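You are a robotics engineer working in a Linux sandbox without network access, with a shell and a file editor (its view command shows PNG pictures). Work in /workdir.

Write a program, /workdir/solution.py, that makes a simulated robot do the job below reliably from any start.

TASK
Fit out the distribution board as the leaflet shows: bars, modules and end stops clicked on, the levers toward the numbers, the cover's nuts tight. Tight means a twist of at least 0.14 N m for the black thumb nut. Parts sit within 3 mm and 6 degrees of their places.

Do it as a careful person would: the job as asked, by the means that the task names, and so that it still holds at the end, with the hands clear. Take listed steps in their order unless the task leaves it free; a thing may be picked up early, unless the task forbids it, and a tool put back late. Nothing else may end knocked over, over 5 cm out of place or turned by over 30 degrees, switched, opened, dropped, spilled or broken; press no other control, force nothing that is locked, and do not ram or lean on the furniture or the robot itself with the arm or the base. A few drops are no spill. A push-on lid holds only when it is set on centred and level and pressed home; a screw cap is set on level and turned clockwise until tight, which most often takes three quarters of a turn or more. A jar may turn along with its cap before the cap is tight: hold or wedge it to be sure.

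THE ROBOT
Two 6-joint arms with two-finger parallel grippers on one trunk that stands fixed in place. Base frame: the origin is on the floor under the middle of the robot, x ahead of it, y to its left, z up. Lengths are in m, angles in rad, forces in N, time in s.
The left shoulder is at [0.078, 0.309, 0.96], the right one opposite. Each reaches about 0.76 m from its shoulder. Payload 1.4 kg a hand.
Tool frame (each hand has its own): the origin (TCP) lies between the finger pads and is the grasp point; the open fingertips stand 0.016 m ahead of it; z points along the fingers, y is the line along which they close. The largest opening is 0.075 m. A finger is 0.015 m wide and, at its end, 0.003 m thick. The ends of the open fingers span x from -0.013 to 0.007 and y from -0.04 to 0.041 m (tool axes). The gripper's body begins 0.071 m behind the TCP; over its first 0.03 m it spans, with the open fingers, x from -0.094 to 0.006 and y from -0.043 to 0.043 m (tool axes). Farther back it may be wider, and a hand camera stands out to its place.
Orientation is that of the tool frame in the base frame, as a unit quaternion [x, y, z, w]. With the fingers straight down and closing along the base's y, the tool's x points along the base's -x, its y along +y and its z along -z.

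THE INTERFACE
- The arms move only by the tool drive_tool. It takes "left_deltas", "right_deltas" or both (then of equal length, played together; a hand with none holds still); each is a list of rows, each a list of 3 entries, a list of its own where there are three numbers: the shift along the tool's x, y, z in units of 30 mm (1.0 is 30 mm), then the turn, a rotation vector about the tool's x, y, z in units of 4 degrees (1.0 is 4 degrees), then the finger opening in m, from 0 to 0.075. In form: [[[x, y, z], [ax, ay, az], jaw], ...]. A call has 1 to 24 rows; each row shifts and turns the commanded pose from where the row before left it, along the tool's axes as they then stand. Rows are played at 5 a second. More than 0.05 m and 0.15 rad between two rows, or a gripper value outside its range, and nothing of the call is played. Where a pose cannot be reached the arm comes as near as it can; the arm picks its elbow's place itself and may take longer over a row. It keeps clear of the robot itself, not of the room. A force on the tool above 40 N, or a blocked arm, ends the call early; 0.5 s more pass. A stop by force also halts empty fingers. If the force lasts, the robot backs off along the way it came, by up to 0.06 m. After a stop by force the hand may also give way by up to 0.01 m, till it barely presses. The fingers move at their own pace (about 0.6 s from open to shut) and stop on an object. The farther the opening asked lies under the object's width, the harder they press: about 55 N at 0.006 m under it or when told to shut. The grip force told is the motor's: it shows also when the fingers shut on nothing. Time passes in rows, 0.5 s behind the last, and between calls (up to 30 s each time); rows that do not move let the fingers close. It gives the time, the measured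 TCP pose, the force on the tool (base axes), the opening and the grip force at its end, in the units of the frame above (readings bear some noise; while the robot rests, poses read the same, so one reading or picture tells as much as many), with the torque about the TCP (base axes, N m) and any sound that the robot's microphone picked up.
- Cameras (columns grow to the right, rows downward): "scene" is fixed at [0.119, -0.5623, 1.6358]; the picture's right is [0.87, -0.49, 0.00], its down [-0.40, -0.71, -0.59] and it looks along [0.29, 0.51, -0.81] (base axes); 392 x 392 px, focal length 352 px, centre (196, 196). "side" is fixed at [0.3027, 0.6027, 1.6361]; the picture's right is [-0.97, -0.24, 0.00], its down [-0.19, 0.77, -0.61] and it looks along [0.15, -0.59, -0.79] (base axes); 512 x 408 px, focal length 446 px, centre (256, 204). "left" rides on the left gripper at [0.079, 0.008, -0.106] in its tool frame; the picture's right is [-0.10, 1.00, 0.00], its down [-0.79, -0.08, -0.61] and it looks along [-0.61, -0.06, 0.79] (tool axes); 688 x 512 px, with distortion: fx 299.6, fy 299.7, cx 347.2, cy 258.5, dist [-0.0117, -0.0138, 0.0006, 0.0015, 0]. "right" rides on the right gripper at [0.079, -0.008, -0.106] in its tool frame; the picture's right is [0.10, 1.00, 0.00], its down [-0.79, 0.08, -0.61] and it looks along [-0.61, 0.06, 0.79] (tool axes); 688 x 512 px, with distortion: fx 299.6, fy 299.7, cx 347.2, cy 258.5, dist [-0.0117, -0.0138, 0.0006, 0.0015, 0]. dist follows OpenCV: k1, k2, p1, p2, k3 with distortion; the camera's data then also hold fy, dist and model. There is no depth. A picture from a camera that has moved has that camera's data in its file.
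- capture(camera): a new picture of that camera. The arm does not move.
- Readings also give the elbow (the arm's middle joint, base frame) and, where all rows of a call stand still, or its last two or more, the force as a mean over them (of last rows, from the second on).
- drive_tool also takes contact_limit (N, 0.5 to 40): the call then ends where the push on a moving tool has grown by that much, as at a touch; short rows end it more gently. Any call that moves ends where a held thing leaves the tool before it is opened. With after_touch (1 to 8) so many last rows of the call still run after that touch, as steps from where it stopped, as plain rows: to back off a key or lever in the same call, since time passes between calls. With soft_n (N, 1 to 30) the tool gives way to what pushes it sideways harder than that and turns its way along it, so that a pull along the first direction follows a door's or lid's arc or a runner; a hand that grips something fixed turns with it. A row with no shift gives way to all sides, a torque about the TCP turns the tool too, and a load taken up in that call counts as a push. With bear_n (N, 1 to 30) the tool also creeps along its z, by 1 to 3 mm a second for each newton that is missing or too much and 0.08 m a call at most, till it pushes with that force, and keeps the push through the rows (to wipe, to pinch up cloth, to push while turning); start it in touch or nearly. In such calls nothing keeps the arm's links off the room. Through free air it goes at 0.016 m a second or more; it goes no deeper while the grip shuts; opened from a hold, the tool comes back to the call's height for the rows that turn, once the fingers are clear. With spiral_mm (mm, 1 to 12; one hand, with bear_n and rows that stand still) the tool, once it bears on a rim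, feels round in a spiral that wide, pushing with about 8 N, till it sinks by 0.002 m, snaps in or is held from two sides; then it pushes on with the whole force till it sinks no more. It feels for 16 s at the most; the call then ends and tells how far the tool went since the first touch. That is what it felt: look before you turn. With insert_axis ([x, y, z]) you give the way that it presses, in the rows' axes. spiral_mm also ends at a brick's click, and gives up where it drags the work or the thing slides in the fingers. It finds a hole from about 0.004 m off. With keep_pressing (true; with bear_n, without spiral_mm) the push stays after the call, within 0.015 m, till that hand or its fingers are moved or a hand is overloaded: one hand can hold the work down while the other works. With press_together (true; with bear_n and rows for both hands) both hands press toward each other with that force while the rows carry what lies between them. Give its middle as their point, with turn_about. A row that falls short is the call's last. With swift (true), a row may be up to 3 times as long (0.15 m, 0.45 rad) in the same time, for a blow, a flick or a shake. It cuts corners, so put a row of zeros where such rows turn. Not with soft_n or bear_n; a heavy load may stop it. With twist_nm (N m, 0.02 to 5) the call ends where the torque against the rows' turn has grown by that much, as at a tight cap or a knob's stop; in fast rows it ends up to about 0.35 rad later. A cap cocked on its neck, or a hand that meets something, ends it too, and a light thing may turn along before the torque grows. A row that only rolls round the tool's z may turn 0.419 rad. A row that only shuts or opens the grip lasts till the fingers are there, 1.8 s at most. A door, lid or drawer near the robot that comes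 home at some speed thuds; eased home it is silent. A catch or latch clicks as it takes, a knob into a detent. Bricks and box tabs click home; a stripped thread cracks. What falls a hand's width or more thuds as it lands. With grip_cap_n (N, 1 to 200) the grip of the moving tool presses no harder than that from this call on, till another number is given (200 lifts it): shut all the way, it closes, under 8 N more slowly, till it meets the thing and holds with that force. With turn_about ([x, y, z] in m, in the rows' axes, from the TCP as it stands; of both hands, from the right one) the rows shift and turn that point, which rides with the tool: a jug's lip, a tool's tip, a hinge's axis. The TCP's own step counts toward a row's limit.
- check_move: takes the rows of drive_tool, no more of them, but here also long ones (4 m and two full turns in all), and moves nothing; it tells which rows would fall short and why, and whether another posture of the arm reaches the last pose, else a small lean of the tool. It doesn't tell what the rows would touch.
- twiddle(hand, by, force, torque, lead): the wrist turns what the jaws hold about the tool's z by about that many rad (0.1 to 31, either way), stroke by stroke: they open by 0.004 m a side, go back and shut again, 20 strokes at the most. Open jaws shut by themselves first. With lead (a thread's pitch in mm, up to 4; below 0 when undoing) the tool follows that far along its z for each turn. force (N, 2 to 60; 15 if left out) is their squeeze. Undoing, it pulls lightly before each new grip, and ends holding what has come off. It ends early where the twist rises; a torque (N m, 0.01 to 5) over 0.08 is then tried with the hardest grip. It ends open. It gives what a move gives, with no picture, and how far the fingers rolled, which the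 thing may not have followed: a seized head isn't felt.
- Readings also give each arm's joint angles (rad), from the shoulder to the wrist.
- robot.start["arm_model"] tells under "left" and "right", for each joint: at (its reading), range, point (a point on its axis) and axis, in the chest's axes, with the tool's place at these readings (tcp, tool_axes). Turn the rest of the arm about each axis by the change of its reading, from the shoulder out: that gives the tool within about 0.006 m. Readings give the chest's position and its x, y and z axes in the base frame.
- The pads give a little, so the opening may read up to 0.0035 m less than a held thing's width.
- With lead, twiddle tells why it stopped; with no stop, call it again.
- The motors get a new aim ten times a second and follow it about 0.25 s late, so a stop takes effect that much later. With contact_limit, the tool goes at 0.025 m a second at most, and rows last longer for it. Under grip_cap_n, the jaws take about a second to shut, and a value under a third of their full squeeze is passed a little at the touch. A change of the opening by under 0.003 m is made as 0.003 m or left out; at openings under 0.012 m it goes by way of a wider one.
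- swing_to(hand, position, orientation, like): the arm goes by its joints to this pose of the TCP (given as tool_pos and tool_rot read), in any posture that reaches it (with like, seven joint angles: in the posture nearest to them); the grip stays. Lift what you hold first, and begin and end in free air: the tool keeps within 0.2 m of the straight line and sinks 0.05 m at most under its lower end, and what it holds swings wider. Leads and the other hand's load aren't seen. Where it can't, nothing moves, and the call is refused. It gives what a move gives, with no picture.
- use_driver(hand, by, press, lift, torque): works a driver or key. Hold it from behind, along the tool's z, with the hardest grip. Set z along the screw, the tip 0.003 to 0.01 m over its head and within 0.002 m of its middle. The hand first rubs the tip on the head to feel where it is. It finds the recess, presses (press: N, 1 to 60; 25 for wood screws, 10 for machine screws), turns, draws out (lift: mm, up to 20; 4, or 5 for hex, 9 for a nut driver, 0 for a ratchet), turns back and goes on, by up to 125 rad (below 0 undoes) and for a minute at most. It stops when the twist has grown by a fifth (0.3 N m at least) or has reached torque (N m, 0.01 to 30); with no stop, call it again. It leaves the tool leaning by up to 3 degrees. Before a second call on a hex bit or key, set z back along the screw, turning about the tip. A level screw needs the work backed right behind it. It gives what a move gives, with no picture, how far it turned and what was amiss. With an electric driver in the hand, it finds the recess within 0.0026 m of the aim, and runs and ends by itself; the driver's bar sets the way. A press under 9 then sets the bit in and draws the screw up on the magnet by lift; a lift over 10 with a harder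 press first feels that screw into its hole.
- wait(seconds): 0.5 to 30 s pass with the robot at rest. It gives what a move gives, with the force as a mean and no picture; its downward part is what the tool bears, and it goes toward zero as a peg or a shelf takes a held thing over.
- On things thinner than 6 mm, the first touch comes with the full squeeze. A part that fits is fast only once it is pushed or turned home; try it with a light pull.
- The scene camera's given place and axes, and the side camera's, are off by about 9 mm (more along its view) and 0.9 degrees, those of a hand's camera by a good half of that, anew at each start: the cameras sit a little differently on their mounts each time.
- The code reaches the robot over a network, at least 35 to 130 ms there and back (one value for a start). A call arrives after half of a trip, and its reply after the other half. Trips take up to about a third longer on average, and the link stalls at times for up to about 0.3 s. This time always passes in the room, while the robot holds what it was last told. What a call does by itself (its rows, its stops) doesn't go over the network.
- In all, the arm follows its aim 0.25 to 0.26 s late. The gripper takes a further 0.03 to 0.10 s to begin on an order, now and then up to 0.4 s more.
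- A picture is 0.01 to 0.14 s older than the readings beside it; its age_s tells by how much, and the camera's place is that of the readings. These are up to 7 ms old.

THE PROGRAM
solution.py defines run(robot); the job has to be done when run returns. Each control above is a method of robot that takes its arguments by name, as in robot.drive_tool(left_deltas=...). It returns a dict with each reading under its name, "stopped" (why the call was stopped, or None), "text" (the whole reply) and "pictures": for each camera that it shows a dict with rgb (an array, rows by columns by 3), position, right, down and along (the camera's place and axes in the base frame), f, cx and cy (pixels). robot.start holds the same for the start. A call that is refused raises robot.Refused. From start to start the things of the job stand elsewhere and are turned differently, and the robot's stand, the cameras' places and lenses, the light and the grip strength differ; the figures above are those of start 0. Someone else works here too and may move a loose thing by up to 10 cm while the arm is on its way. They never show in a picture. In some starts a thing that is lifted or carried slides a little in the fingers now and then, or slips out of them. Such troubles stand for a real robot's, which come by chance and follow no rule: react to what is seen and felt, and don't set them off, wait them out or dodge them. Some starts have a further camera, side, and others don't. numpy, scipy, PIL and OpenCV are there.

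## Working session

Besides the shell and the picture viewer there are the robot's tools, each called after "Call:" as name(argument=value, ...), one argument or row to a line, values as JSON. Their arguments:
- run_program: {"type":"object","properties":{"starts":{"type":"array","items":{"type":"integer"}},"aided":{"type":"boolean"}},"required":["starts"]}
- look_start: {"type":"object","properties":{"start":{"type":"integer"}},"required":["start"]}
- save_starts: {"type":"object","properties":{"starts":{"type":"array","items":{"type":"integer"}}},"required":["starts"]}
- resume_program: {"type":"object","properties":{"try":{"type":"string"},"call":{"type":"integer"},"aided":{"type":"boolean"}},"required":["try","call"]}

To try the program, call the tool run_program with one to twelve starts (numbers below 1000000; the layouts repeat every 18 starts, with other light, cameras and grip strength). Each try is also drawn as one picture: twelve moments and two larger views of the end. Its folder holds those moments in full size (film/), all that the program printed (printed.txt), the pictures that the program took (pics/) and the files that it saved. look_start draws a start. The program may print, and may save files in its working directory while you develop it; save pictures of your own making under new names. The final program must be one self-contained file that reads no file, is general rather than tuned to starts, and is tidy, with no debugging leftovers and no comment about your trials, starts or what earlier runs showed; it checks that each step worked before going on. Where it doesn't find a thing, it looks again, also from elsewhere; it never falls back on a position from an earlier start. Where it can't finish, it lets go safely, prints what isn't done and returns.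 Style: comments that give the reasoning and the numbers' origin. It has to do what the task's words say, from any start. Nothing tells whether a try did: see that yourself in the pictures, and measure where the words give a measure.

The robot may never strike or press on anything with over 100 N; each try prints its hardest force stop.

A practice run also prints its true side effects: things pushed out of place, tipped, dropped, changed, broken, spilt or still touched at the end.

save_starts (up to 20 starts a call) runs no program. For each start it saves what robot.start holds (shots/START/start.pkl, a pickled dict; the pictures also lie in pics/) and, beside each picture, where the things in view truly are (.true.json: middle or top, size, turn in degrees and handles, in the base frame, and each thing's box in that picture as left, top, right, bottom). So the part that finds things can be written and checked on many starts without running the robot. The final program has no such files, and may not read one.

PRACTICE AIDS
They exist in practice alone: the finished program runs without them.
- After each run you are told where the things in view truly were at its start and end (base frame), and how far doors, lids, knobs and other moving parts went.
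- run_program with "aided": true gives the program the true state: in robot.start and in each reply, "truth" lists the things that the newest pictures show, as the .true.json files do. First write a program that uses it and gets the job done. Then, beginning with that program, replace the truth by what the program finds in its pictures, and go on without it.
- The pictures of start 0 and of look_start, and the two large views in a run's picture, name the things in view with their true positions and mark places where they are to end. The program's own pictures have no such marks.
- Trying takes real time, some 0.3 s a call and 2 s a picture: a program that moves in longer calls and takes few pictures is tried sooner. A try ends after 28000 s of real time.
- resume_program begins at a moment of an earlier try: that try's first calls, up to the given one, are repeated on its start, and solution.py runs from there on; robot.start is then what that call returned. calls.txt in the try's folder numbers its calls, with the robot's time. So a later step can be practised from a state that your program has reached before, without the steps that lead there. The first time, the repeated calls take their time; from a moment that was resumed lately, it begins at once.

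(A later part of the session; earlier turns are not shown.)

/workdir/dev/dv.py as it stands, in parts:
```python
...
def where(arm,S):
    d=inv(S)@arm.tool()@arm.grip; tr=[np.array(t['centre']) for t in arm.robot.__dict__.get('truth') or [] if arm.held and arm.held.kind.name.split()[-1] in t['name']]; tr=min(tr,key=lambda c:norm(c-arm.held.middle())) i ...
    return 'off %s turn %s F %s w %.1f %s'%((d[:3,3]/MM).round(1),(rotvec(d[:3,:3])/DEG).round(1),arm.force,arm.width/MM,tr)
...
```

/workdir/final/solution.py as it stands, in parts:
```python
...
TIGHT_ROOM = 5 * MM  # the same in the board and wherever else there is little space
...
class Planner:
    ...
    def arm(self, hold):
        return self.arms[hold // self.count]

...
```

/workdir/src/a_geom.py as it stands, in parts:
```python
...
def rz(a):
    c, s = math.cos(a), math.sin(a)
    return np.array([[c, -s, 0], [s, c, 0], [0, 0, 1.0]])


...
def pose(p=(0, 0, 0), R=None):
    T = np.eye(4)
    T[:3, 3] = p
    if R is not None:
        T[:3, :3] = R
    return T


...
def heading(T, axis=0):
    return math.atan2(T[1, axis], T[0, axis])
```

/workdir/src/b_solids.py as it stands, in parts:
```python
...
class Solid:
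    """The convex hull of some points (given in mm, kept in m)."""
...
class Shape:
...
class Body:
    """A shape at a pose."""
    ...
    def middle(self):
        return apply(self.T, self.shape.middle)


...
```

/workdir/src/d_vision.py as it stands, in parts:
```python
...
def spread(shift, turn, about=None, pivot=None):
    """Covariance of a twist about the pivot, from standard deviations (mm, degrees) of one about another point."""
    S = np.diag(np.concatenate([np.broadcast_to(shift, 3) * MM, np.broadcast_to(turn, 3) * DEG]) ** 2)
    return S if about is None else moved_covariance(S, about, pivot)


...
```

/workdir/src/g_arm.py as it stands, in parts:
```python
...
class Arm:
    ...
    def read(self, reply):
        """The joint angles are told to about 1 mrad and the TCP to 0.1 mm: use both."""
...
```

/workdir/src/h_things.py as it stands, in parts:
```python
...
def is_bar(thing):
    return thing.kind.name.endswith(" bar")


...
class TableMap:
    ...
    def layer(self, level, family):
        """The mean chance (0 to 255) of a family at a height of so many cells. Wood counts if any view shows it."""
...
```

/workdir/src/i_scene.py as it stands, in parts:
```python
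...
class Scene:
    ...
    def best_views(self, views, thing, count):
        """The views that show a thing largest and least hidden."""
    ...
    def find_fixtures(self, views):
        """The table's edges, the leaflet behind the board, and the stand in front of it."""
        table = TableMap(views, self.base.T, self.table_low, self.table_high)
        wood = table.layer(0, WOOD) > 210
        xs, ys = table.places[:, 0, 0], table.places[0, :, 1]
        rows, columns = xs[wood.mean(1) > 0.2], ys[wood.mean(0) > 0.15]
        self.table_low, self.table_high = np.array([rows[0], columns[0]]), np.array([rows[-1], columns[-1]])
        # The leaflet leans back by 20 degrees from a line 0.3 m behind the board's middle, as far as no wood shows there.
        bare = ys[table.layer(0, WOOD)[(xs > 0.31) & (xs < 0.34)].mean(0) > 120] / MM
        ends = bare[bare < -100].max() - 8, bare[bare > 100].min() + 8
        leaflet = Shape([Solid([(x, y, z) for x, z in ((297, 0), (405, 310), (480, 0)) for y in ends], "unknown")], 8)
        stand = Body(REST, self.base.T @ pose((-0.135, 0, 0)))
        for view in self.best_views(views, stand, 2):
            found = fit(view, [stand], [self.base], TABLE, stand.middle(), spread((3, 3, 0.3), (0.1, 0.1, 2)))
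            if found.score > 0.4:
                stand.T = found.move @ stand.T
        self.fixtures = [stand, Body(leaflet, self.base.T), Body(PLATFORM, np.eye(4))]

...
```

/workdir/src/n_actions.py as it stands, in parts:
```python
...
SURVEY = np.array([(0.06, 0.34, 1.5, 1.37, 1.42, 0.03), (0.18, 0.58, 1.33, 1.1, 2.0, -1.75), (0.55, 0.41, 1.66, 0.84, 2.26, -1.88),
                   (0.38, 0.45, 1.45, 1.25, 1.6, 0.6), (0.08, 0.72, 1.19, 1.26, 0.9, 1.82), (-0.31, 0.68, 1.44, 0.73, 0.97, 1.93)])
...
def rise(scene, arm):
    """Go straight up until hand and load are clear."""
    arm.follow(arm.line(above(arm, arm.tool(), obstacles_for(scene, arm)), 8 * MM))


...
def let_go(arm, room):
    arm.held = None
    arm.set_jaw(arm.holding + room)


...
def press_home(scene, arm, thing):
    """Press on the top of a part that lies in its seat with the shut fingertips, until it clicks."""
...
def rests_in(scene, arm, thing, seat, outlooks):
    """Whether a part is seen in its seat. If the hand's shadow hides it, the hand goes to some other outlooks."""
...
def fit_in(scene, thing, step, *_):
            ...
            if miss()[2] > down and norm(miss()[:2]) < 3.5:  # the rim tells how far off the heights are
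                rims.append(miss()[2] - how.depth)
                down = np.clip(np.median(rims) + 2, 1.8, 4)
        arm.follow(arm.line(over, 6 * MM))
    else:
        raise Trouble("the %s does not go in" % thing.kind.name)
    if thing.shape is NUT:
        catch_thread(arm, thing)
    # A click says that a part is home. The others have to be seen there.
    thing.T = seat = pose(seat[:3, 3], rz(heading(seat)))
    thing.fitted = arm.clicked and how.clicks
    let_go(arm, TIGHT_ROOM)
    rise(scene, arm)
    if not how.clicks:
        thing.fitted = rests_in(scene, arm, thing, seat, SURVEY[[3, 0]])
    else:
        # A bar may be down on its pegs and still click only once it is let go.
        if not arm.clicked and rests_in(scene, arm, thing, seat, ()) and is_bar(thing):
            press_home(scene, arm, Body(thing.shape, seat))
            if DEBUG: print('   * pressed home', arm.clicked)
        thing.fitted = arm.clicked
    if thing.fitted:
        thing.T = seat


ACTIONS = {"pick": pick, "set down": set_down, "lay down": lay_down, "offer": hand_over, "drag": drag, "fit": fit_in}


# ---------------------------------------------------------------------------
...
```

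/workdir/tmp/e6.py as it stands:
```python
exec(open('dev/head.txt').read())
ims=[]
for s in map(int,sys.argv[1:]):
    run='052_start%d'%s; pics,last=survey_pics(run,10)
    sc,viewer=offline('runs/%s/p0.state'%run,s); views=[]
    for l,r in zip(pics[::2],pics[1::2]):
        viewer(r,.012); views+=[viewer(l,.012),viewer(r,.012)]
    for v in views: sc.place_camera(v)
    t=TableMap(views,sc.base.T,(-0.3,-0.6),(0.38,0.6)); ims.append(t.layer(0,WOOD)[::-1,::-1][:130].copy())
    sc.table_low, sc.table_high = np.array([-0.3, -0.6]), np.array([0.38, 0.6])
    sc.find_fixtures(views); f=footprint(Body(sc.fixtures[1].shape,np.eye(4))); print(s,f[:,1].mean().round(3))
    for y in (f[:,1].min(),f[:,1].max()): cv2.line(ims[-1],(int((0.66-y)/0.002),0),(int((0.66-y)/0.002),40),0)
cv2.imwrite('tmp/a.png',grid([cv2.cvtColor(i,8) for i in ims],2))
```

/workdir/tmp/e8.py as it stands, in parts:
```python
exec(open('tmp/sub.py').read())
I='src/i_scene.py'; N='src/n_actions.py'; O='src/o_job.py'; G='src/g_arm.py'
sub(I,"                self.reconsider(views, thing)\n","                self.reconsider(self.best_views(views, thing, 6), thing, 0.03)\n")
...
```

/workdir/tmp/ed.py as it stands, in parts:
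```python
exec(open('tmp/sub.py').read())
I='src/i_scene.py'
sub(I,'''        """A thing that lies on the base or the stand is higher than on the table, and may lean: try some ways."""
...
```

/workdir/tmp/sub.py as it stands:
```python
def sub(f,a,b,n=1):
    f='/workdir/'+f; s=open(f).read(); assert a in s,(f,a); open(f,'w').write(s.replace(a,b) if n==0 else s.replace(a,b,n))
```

```bash
cd /workdir && python - <<'EOF'
exec(open('tmp/sub.py').read())
s=open('src/n_actions.py').read()
i=s.index("    # A click says that a part is home. The others have to be seen there.\n    thing.T = seat"); j=s.index("\n\nACTIONS = ")
s=s[:i]+'''    thing.T = seat = pose(seat[:3, 3], rz(heading(seat)))
    # A click says that a part is home, whatever befalls the hand as it leaves. The others have to be seen there.
    try:
        let_go(arm, TIGHT_ROOM)
        rise(scene, arm)
    finally:
        thing.fitted = how.clicks and arm.clicked
    if not thing.fitted and rests_in(scene, arm, thing, seat, () if how.clicks else SURVEY[[3, 0]]):
        if is_bar(thing):  # it may be down on its pegs and still click only once it is let go
            press_home(scene, arm, Body(thing.shape, seat))
            if DEBUG: print('   * pressed home', arm.clicked)
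        if arm.clicked or not how.clicks:
            thing.T, thing.fitted = seat, True
'''+s[j:]
open('src/n_actions.py','w').write(s)
EOF
cat src/a_geom.py src/b_solids.py src/c_models.py src/e_kinematics.py; cat dev/build.py; python dev/final.py
```

```text
import contextlib
import itertools
import math
import re
from collections import namedtuple

import cv2
import numpy as np
from scipy.spatial import ConvexHull
from scipy.spatial.distance import cdist
from scipy.spatial.transform import Rotation

cv2.setNumThreads(1)
MM = 1e-3
DEG = math.pi / 180
X, Y, Z = np.eye(3)


# ---------------------------------------------------------------------------
# Poses (4 x 4 matrices). A twist is [shift, rotation vector] about a pivot.
# ---------------------------------------------------------------------------
def rx(a):
    c, s = math.cos(a), math.sin(a)
    return np.array([[1.0, 0, 0], [0, c, -s], [0, s, c]])


def ry(a):
    c, s = math.cos(a), math.sin(a)
    return np.array([[c, 0, s], [0, 1.0, 0], [-s, 0, c]])


def rz(a):
    c, s = math.cos(a), math.sin(a)
    return np.array([[c, -s, 0], [s, c, 0], [0, 0, 1.0]])


def skew(v):
    return np.array([[0, -v[2], v[1]], [v[2], 0, -v[0]], [-v[1], v[0], 0.0]])


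def cross(a, b):
    return np.array([a[1] * b[2] - a[2] * b[1], a[2] * b[0] - a[0] * b[2], a[0] * b[1] - a[1] * b[0]])


def norm(v):
    return math.sqrt(float(np.dot(v, v)))


def unit(v):
    return np.asarray(v, float) / max(norm(v), 1e-12)


def rot(v):
    a = norm(v)
    if a < 1e-12:
        return np.eye(3)
    k = skew(np.asarray(v) / a)
    return np.eye(3) + math.sin(a) * k + (1 - math.cos(a)) * k @ k


def rotvec(R):
    v = 0.5 * np.array([R[2, 1] - R[1, 2], R[0, 2] - R[2, 0], R[1, 0] - R[0, 1]])
    s, c = norm(v), 0.5 * (np.trace(R) - 1)
    if c < -0.9:
        return Rotation.from_matrix(R).as_rotvec()
    return v * (math.atan2(s, c) / s) if s > 1e-12 else v


def pose(p=(0, 0, 0), R=None):
    T = np.eye(4)
    T[:3, 3] = p
    if R is not None:
        T[:3, :3] = R
    return T


def inv(T):
    return pose(-T[:3, :3].T @ T[:3, 3], T[:3, :3].T)


def apply(T, P):
    return np.asarray(P) @ T[:3, :3].T + T[:3, 3]


def shifted(T, d):
    return pose(T[:3, 3] + d, T[:3, :3])


def twisted(T, twist, pivot=None):
    pivot = T[:3, 3] if pivot is None else pivot
    Q = rot(twist[3:])
    return pose(pivot + Q @ (T[:3, 3] - pivot) + twist[:3], Q @ T[:3, :3])


def twist_between(A, B):
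    """The twist about A's origin that takes A to B."""
    return np.concatenate([B[:3, 3] - A[:3, 3], rotvec(B[:3, :3] @ A[:3, :3].T)])


def blend(A, B, s):
    return twisted(A, s * twist_between(A, B))


def frame(y, z):
    """The rotation with the given y and z axes."""
    return np.column_stack([cross(y, z), y, z])


def heading(T, axis=0):
    return math.atan2(T[1, axis], T[0, axis])


# ---------------------------------------------------------------------------
# Shapes. Every thing is a set of convex solids, which serve for predicting
# its edges in a picture and for keeping clear of it.
# ---------------------------------------------------------------------------
# Rough colours in even light. Only the direction of the step from one colour
# to the next is used, so a colour cast does not matter.
COLOURS = {
    "wood": (165, 122, 72), "plastic": (200, 197, 189), "paper": (222, 220, 214), "rail": (150, 153, 158),
    "slot": (70, 70, 72), "black": (36, 36, 36), "grey": (108, 110, 112), "rib": (88, 92, 100),
    "red": (180, 38, 32), "yellow": (215, 170, 42), "blue": (48, 86, 170), "green": (50, 148, 68),
    "orange": (215, 95, 30), "copper": (185, 88, 38), "brass": (175, 140, 50), "steel": (170, 170, 170),
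    "charcoal": (66, 66, 68), "hole": (20, 18, 16), "tab": (135, 138, 145), "stand": (150, 108, 66), "finger": (52, 52, 52), "unknown": (128, 128, 128),
}
PAINT = {name: i for i, name in enumerate(COLOURS)}
PALETTE = np.array(list(COLOURS.values()), float)


class Solid:
    """The convex hull of some points (given in mm, kept in m)."""

    def __init__(self, points, paint, print_only=False, smooth=False):
        self.corners = np.array(points, float) * MM
        self.paint, self.print_only, self.smooth = PAINT[paint], print_only, smooth
        planes = ConvexHull(self.corners / MM).equations
        self.planes = planes[np.unique(np.round(planes, 4) + 0.0, axis=0, return_index=True)[1]] * [1, 1, 1, MM]

    def edges(self):
        on = np.abs(self.corners @ self.planes[:, :3].T + self.planes[:, 3]) < 1e-7
        shared = on.T.astype(int) @ on
        for i, j in zip(*np.nonzero(np.triu(shared, 1) == 2)):
            a, b = self.corners[on[:, i] & on[:, j]]
            # A print has no thickness to speak of: its outline is that of its top.
            if not self.print_only or min(a[2], b[2]) > self.corners[:, 2].max() - 1e-7:
                yield a, b, i, j


def box(xs, ys, zs, paint, print_only=False):
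    return Solid([(x, y, z) for x in xs for y in ys for z in zs], paint, print_only)


def decal(xs, ys, z, paint, layer=1):
    return box(xs, ys, (z - 0.01, z + 0.02 * layer), paint, True)


def rod(x, y, radius, zs, paint, sides=12, print_only=False):
    ring = [(x + radius * math.cos(a), y + radius * math.sin(a)) for a in np.arange(sides) * 2 * math.pi / sides]
    return Solid([(u, v, z) for u, v in ring for z in zs], paint, print_only, True)


class Shape:
    def __init__(self, solids, spacing=3.0):
        self.solids = solids
        self.planes = np.vstack([s.planes for s in solids]).astype(np.float32)
        self.first = np.cumsum([0] + [len(s.planes) for s in solids])[:-1]
        self.paints = np.array([s.paint for s in solids])
        corners = np.vstack([s.corners for s in solids])
        self.low, self.high = corners.min(0), corners.max(0)
        self.lows = np.array([s.corners.min(0) for s in solids], np.float32)
        self.highs = np.array([s.corners.max(0) for s in solids], np.float32)
        self.middle, self.radius = (self.low + self.high) / 2, norm(self.high - self.low) / 2
        self.corners = np.vstack([s.corners for s in solids if not s.print_only])
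        points, tangents, source = [], [], []
        for k, s in enumerate(solids):
            for a, b, i, j in s.edges():
                length = norm(b - a) / MM
                if length < (1.0 if s.smooth else 1.9):
                    continue
                # Long edges get their samples farther apart: they would outvote the short ones.
                n = max(1, round(length / (spacing * max(1.0, math.sqrt(length / 40)))))
                for f in (np.arange(n) + 0.5) / n:
                    points.append(a + f * (b - a))
                    tangents.append(unit(b - a))
                    source.append((k, i, j))
        points = np.array(points)
        outside = self.depth(points) > -0.2 * MM
        self.points, self.tangents, self.source = points[outside], np.array(tangents)[outside], np.array(source)[outside]

    def depth(self, P):
        """Signed distance of points to the shape (negative inside; a little short near edges)."""
        d = np.asarray(P, np.float32) @ self.planes[:, :3].T + self.planes[:, 3]
        return np.maximum.reduceat(d, self.first, axis=1).min(1)

    def cast(self, origin, rays):
        """Distance, paint and normal where the rays first meet the shape."""
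        slope = rays.astype(np.float32) @ self.planes[:, :3].T
        slope[slope == 0] = 1e-9
        t = -(self.planes[:, :3] @ origin.astype(np.float32) + self.planes[:, 3]) / slope
        entering = np.where(slope < 0, t, np.float32(-np.inf))
        near = np.maximum.reduceat(entering, self.first, axis=1)
        far = np.minimum.reduceat(np.where(slope < 0, np.float32(np.inf), t), self.first, axis=1)
        near[(near > far) | (near < 0)] = np.inf
        k = near.argmin(1)
        dist = near[np.arange(len(k)), k]
        face = (entering == dist[:, None]).argmax(1)
        return dist, self.paints[k], self.planes[face, :3]


class Body:
    """A shape at a pose."""

    def __init__(self, shape, T):
        self.shape, self.T = shape, T

    def middle(self):
        return apply(self.T, self.shape.middle)


def cast(bodies, origin, rays, table):
    """What unit rays from one point meet first: distance, paint, normal and the body's index (-1: the table)."""
    normal = np.tile(table[:3, 2], (len(rays), 1))
    dist = ((table[:3, 3] - origin) @ table[:3, 2]) / np.minimum(rays @ table[:3, 2], -1e-3)
    paint, owner = np.full(len(rays), PAINT["wood"]), np.full(len(rays), -1)
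    for k, body in enumerate(bodies):
        R, shape = body.T[:3, :3], body.shape
        o, d = (origin - body.T[:3, 3]) @ R, rays @ R
        d[d == 0] = 1e-9
        a, b = (shape.low - 1e-4 - o) / d, (shape.high + 1e-4 - o) / d
        enter, leave = np.minimum(a, b).max(1), np.maximum(a, b).min(1)
        chosen = np.nonzero((enter <= leave) & (leave > 0) & (enter < dist))[0]
        for i in range(0, len(chosen), 1500):
            sel = chosen[i:i + 1500]
            t, p, n = shape.cast(o, d[sel])
            hit = t < dist[sel] + 1e-4 * (owner[sel] < 0)
            sel = sel[hit]
            dist[sel], paint[sel], normal[sel], owner[sel] = t[hit], p[hit], n[hit] @ R.T, k
    return dist, paint, normal, owner


def clearance(bodies, obstacles, enough=0.03):
    """The least gap between two sets of bodies, negative where they overlap; larger gaps than `enough` read as that."""
    least = enough
    for a in bodies:
        for b in obstacles:
            if norm(a.middle() - b.middle()) - a.shape.radius - b.shape.radius < least:
                relative = inv(b.T) @ a.T
                # Two convex solids that overlap have an edge of one inside the other.
                for points, shape in ((apply(relative, a.shape.points), b.shape), (apply(inv(relative), b.shape.points), a.shape)):
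                    margin = max(least, 0.0)
                    points = points[((points > shape.low - margin) & (points < shape.high + margin)).all(1)]
                    if len(points):
                        least = min(least, float(shape.depth(points).min()))
    return least


# ---------------------------------------------------------------------------
# The parts (mm, measured in close pictures). Each is given as it sits in the
# board: x away from the robot, y along the rail, origin under its middle.
# ---------------------------------------------------------------------------
FLOOR, RAIL_TOP, WALL_TOP, POST_TOP = 4.0, 11.5, 26.0, 67.0
FOOT = 6.5  # height at which modules and end stops stand when on the rail
STUD_Y = 133.0
THREAD, PITCH = 6.0, 1.0  # a nut drops onto the thread so far above the cover, and goes down so much with a turn
SEAT_BORDERS = (122, 108, 72, 36, 18, 0, -18, -36, -54, -72, -90, -108, -122)
BANDS = ("red", "black", "yellow", "blue", "blue", "red", "green", "red", "green")


def make_base():
    walls = (FLOOR, WALL_TOP)
    solids = [box((-80, 80), (-146, 146), (0, FLOOR), "plastic"), box((76, 80), (-146, 146), walls, "plastic"),
              box((-80, -76), (-47.5, 47.5), walls, "plastic"), box((-17.5, 17.5), (-122, 122), (FLOOR, RAIL_TOP), "rail")]
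    for s in (1, -1):
        solids += [box((-76, 76), (s * 142, s * 146), walls, "plastic"),
                   box((-80, -76), (s * 72.5, s * 146), walls, "plastic"),
                   box((s * 27, s * 33), (-119, 119), (FLOOR, FOOT), "plastic"),
                   box((53, 69), (s * 15, s * 109), (FLOOR, 13), "plastic"),
                   rod(0, s * STUD_Y, 5.7, (FLOOR, POST_TOP), "plastic"), rod(0, s * STUD_Y, 2.9, (POST_TOP, 79.5), "steel"),
                   rod(61, s * 24, 2.4, (13, 19), "plastic", 8), rod(61, s * 100, 2.4, (13, 19), "plastic", 8)]
    solids += [decal((-52, -44), ys, FLOOR, band) for *ys, band in zip(SEAT_BORDERS[1:], SEAT_BORDERS[2:], BANDS)]
    solids += [decal((-3, 3), (a - 3, b + 3), RAIL_TOP, "slot") for a, b in zip(SEAT_BORDERS, SEAT_BORDERS[1:])]
    return Shape(solids)


def make_module(width, band):
    h = width / 2 - 0.2
    solids = [box((-42.5, 42.5), (-h, h), (5, 46), "plastic"), box((-22.5, 22.5), (-h, h), (46, 70), "plastic"),
              box((-42.5, -18), (-h, h), (0, 5), "plastic"), box((18, 42.5), (-h, h), (0, 5), "plastic")]
    if band:
        solids += [box((-18.7, -12.8), (3 - h, h - 3), (70, 76), band), decal((8, 21.3), (1 - h, h - 1), 70, band),
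                   decal((-13, -3), (3 - h, h - 3), 70, "slot")]
        solids += [decal((s * 34.6, s * 38.4), (y - 4.4, y + 4.4), 46, "black")
                   for s in (1, -1) for y in ((0,) if width < 20 else (-9, 9))]
    if band == "black":  # the leakage breaker's test button
        solids.append(box((10.5, 18.5), (-12, -1), (70, 71.5), "orange"))
    return Shape(solids, 2.5)


def make_bar(colour):
    return Shape([box((-6.05, 6.05), (-44.9, 44.9), (0, 13.8), colour), box((-3.9, 3.9), (-39.9, 39.9), (13.8, 21.7), "brass")], 2.5)


def make_busbar():
    solids = [box((-3, 3), (-62, 62), (7.4, 12.4), "copper")]
    solids += [box((-1, 1), (y - 3, y + 3), (0, 7.4), "copper") for y in range(-54, 55, 18)]
    solids += [box((-3, 3), (y - 8.8, y + 8.8), (12.4, 20.4), "tab") for y in (-40, 0, 40)]
    return Shape(solids, 2.0)


def make_cover():
    top = (40, 43)
    solids = []
    for s in (1, -1):
        solids += [box((s * 23.5, s * 80), (-146, 146), top, "plastic"),
                   box((-23.5, 23.5), (s * 108.5, s * 146), top, "plastic"),
                   box((s * 77, s * 80), (-146, 146), (0, top[0]), "plastic"),
                   box((-77, 77), (s * 143, s * 146), (0, top[0]), "plastic"),
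                   box((s * 53.2, s * 59.4), (-70, 70), (top[1], 61), "rib"),
                   rod(0, s * STUD_Y, 3.3, (top[1] - 0.01, top[1] + 0.02), "slot", 10, True)]
        for layer, (paint, half, near, far) in enumerate((("black", 14.5, 39.5, 65.5), ("yellow", 11.5, 42.5, 64))):
            corners = ((far, 95 - half), (far, 95 + half), (near, 95))
            solids.append(Solid([(s * x, -s * y, top[1] + dz) for x, y in corners for dz in (-0.01, 0.02 + 0.02 * layer)],
                                paint, True))
    return Shape(solids)


BASE, COVER, BUSBAR = make_base(), make_cover(), make_busbar()
STOP = Shape([box((-24, 24), (-5, 5), (5, 40), "grey"), box((-24, -18), (-5, 5), (0, 5), "grey"),
              box((18, 24), (-5, 5), (0, 5), "grey")], 2.0)
ENTRY = Shape([box((-6.85, -2.6), (-15.6, 15.6), (0, 21.1), "black"), box((2.6, 6.85), (-15.6, 15.6), (0, 21.1), "black"),
               box((-2.6, 2.6), (-12, 12), (0, 21.1), "black")], 2.0)
NUT = Shape([rod(0, 0, 11, (4, 13.8), "charcoal", 20), rod(0, 0, 6, (0, 4), "charcoal"),
             rod(0, 0, 3.2, (13.79, 13.82), "hole", 10, True)], 2.0)
REST = Shape([box((s * 1.7, s * 11), (-65, 65), (0, 12), "stand") for s in (1, -1)])
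PLATFORM = Shape([box((0, 185), (-600, 600), (700, 865), "unknown")], 8)  # under the arms, in the base frame, with a margin


# A finger in slices: z, its back and front in x, and its thickness (tool frame, from its outline in the hand's camera).
FINGER_SLICES = ((16.5, -5, 6, 2.5), (7, -14.2, 7, 3.6), (-3, -21.4, 6.5, 5.6), (-15, -28, 7.2, 7.8),
                 (-29, -36.7, 7, 14.2), (-45, -50, 7, 21))


def make_finger(s, paint, pad=0.0):
    rings = [[(x, s * y, z + pad) for x in (back - pad, front + pad) for y in (0.45 - pad, 0.45 + thick + pad)]
             for z, back, front, thick in FINGER_SLICES]
    root = [(x, s * y, z) for x, z in ((9, -72), (9, -43), (-95, -46), (-95, -72)) for y in (-0.5, 26)]
    return Shape([Solid(a + b, paint) for a, b in zip(rings, rings[1:])] + [Solid(root, "unknown")], 2.5)


def make_palm(side):
    """The gripper's body, the wrist and the camera, whose own front is left out so as not to block its view."""
    lens = pose((79, 8 * side, -106), ry(-37.5 * DEG))
    camera = apply(lens, [(x, y, z) for x in (-22, 22) for y in (-23, 23) for z in (-14, -30)])
    return Shape([box((-95, 10), (-47, 47), (-101, -50), "unknown"), rod(-44, 0, 35, (-205, -101), "unknown", 8),
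                  Solid(camera, "unknown"), box((-15, 62), (-20, 20), (-140, -122), "unknown")], 7.0)


PAD = 10 * MM * Z  # the middle of the pads at the fingertips
FINGERTIP = 16 * MM * Z
FINGERS = [make_finger(s, "finger") for s in (1, -1)]
FINGER_MASKS = [make_finger(s, "unknown", 0.8) for s in (1, -1)]
PALMS = {side: make_palm(side) for side in (1, -1)}


def fingers_at(shapes, T, jaw):
    return [Body(shape, T @ pose((0, s * jaw / 2, 0))) for s, shape in zip((1, -1), shapes)]


def hand_at(side, T, jaw):
    return fingers_at(FINGERS, T, jaw) + [Body(PALMS[side], T)]


# ---------------------------------------------------------------------------
# The arm's geometry, as robot.start["arm_model"] gives it. The functions work
# on stacks of poses too. `side` is 1 for the left arm and -1 for the right.
# ---------------------------------------------------------------------------
UPPER_ARM, FOREARM, FOREARM_BEND = 0.264, math.hypot(0.245, 0.06), math.atan2(0.06, 0.245)
SHOULDER_OFFSET, WRIST_DROP = 0.02, 0.074
WRIST = np.array([-0.044, 0, -0.1663])  # where the last two axes cross, in the tool frame
DOWN = np.diag([-1.0, 1, -1])  # the tool pointing straight down
LOWEST = np.array([-2.583, -1.536, 0.035, -1.536, 0.035, -2.059])
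HIGHEST = np.array([3.019, 2.059, 3.054, 1.536, 3.107, 2.059])
TABLE_Z = 0.74
TABLE = pose((0, 0, TABLE_Z))


def shoulder(side):
    return np.array([0.06, 0.3 * side, 0.96])


def turns(axis, angles):
    """A stack of rotations about the x (0), y (1) or z (2) axis."""
    c, s = np.cos(angles), np.sin(angles)
    R = np.zeros(np.shape(angles) + (3, 3))
    i, j = (axis + 1) % 3, (axis + 2) % 3
    R[..., axis, axis], R[..., i, i], R[..., j, j], R[..., j, i], R[..., i, j] = 1, c, c, s, -s
    return R


def poses(p, R):
    T = np.zeros(np.broadcast_shapes(np.shape(p)[:-1], np.shape(R)[:-2]) + (4, 4))
    T[..., :3, :3], T[..., :3, 3], T[..., 3, 3] = R, p, 1
    return T


def chain(side, q):
    """The tool's pose, and a point on each joint's axis with that axis."""
    q = np.asarray(q, float)
    R1 = turns(2, -side * q[..., 0])
    R2 = R1 @ turns(1, q[..., 1])
    R3 = R2 @ turns(1, q[..., 2] - math.pi / 2)
    R4 = R3 @ turns(1, q[..., 3] - math.pi / 2)
    R5 = R4 @ turns(0, side * (q[..., 4] - math.pi / 2))
    R6 = R5 @ turns(2, side * q[..., 5]) @ DOWN
    p2 = shoulder(side) + SHOULDER_OFFSET * R1[..., 0]
    p3 = p2 + UPPER_ARM * R2[..., 2]
    p4 = p3 + R3 @ np.array([0.245, 0, 0.06])
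    p5 = p4 - WRIST_DROP * R4[..., 2]
    points = np.stack([p2 - SHOULDER_OFFSET * R1[..., 0], p2, p3, p4, p5, p5], -2)
    axes = np.stack([-side * R1[..., 2], R1[..., 1], R1[..., 1], R1[..., 1], side * R4[..., 0], side * R5[..., 2]], -2)
    return poses(p5 - R6 @ WRIST, R6), points, axes


def forward(side, q):
    return chain(side, q)[0]


def jacobian(side, q):
    """Twist of the tool, about the TCP, per radian of each joint."""
    T, points, axes = chain(side, q)
    return np.vstack([np.cross(axes, T[:3, 3] - points).T, axes.T])


def inverse(side, T, zeros=0.0):
    """Joint readings for the poses, and the room left: radians to the nearest limit or to a straight elbow."""
    R = T[..., :3, :3]
    w = T[..., :3, 3] + R @ WRIST - shoulder(side)
    swing = np.arctan2(w[..., 1], w[..., 0])
    M = turns(2, -swing) @ R @ DOWN
    pitch = np.arctan2(M[..., 0, 2], M[..., 2, 2])
    out = np.hypot(w[..., 0], w[..., 1]) - SHOULDER_OFFSET + WRIST_DROP * np.sin(pitch)
    up = w[..., 2] + WRIST_DROP * np.cos(pitch)
    cosine = (out ** 2 + up ** 2 - UPPER_ARM ** 2 - FOREARM ** 2) / (2 * UPPER_ARM * FOREARM)
    bend = np.arccos(np.clip(cosine, -1, 1))
    q2 = np.arctan2(out, up) - np.arctan2(FOREARM * np.sin(bend), UPPER_ARM + FOREARM * np.cos(bend))
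    q3 = bend + FOREARM_BEND
    q = np.stack([-side * swing, q2, q3, pitch + math.pi - q2 - q3,
                  math.pi / 2 + side * np.arcsin(np.clip(-M[..., 1, 2], -1, 1)),
                  side * np.arctan2(M[..., 1, 0], M[..., 1, 1])], -1) - zeros
    straight = np.maximum(cosine, np.cos(np.maximum(q[..., 2] - FOREARM_BEND, 0)))
    room = np.minimum(np.minimum(q - LOWEST, HIGHEST - q).min(-1), 3 * (1 - straight))
    return q, room


LINKS = [Shape([rod(0, 0, 35, (-25, length / MM + 25), "unknown", 8)], 8.0) for length in (WRIST_DROP, FOREARM)]


def links_at(side, T):
    """The wrist's link and the forearm, which come low when the tool lies nearly level."""
    _, points, axes = chain(side, inverse(side, T)[0])
    return [Body(shape, pose(points[k], frame(axes[1], unit(points[k - 1] - points[k])))) for shape, k in zip(LINKS, (4, 3))]
"""concatenate src into dev/lib.py (with dev helpers) and import it"""
import glob,sys,os,importlib.util
def source(): return ''.join(open(f).read() for f in sorted(glob.glob('/workdir/src/[a-y]_*.py')))
def load():
    import types
    m=types.ModuleType('lib'); sys.modules['lib']=m
    for f in ('dv',): exec(compile(open('/workdir/dev/%s.py'%f).read(),'/workdir/dev/%s.py'%f,'exec'),m.__dict__)
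    return m
lines 2770 undefined set()
unused ['RED', '_', '__len__', 'run']
unused attrs ['highs', 'lows', 'solids', 'source', 'torque']
  local unused in look {'found'}
  local unused in advance {'cost'}
  local unused in candidates {'score'}
  local unused in locate_held {'colours'}
long lines [(124, 152), (1595, 145), (1630, 141), (1996, 154), (2077, 148), (2363, 148)]
```

```bash
cd /workdir && python - <<'EOF'
exec(open('tmp/sub.py').read())
sub('src/i_scene.py','''        # The leaflet leans back by 20 degrees from a line 0.3 m behind the board's middle, as far as no wood shows there.
        bare = ys[table.layer(0, WOOD)[(xs > 0.31) & (xs < 0.34)].mean(0) > 120] / MM
        ends = bare[bare < -100].max() - 8, bare[bare > 100].min() + 8
        leaflet = Shape([Solid([(x, y, z) for x, z in ((297, 0), (405, 310), (480, 0)) for y in ends], "unknown")], 8)
''','''        # The leaflet is 0.42 m wide and leans back by 20 degrees, behind the room that the cover needs. It shows as a
        # stretch without wood, and with wood beside one end at least: glare may hide the other.
        stretch = np.pad(np.full(round(0.42 / table.CELL), -0.1), 6, constant_values=1)
        suits = np.convolve(table.layer(0, WOOD)[(xs > 0.31) & (xs < 0.34)].mean(0), stretch, "same")
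        y = ys[np.where(np.abs(ys) < 0.12, suits, -np.inf).argmax()] / MM
        leaflet = Shape([Solid([(x, y + dy, z) for x, z in ((297, 0), (405, 310), (480, 0)) for dy in (-220, 220)], "unknown")], 8)
''')
s=open('tmp/e6.py').read()
s=s.replace("print(s,f[:,1].mean().round(3))","st=Body(REST,sc.base.T@pose((-0.135,0,0))); print(s,f[:,1].mean().round(3),[(lambda r:'%.2f/%d %s'%(r.score,r.count,(r.twist[:2]*1e3).round(0)))(fit(v,[st],[sc.base],TABLE,st.middle(),spread((3,3,.3),(.1,.1,2)))) for v in sc.best_views(views,st,4)])")
open('tmp/e6.py','w').write(s)
EOF
python tmp/e6.py 120 121 122 123 124 125 126 127 128 129 130 131
```

```text
120 -0.016 ['0.60/134 [ 0. -0.]', '0.63/135 [-0.  1.]', '0.54/123 [-1. -0.]']
121 0.002 ['0.88/147 [-1.  0.]', '0.87/160 [2. 2.]', '0.85/134 [-1. -1.]', '0.82/145 [0. 2.]']
122 -0.074 ['0.86/146 [ 1. -1.]', '0.79/160 [-0.  0.]', '0.84/134 [-1. -1.]', '0.82/144 [0. 0.]']
123 0.026 ['0.63/134 [0. 0.]', '0.64/134 [ 0. -1.]', '0.62/134 [ 1. -0.]', '0.62/133 [0. 1.]']
124 0.0 ['0.63/148 [-0.  0.]', '0.61/133 [0. 1.]', '0.64/134 [ 0. -1.]', '0.59/134 [ 0. -0.]']
125 0.008 ['0.84/147 [ 1. -1.]', '0.80/160 [0. 1.]', '0.85/134 [-1. -0.]', '0.91/113 [-0. -0.]']
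126 -0.024 ['0.91/112 [ 0. -1.]', '0.82/146 [0. 1.]', '0.65/146 [2. 1.]', '0.70/160 [2. 0.]']
127 -0.072 ['0.83/140 [1. 2.]', '0.81/145 [ 0. -1.]', '0.87/134 [-0.  0.]', '0.64/160 [0. 0.]']
128 0.022 ['0.92/112 [ 0. -0.]', '0.82/134 [0. 1.]', '0.87/134 [1. 1.]', '0.89/148 [ 2. -1.]']
129 0.002 ['0.87/160 [-2. -1.]', '0.89/150 [-0.  1.]', '0.86/138 [-0. -1.]', '0.85/162 [-1. -1.]']
130 0.044 ['0.71/138 [0. 1.]', '0.83/134 [-0. -1.]', '0.84/134 [1. 1.]', '0.85/134 [ 0. -1.]']
131 0.002 ['0.83/122 [0. 0.]', '0.64/146 [1. 0.]', '0.65/160 [1. 0.]', '0.83/134 [-1. -0.]']
```

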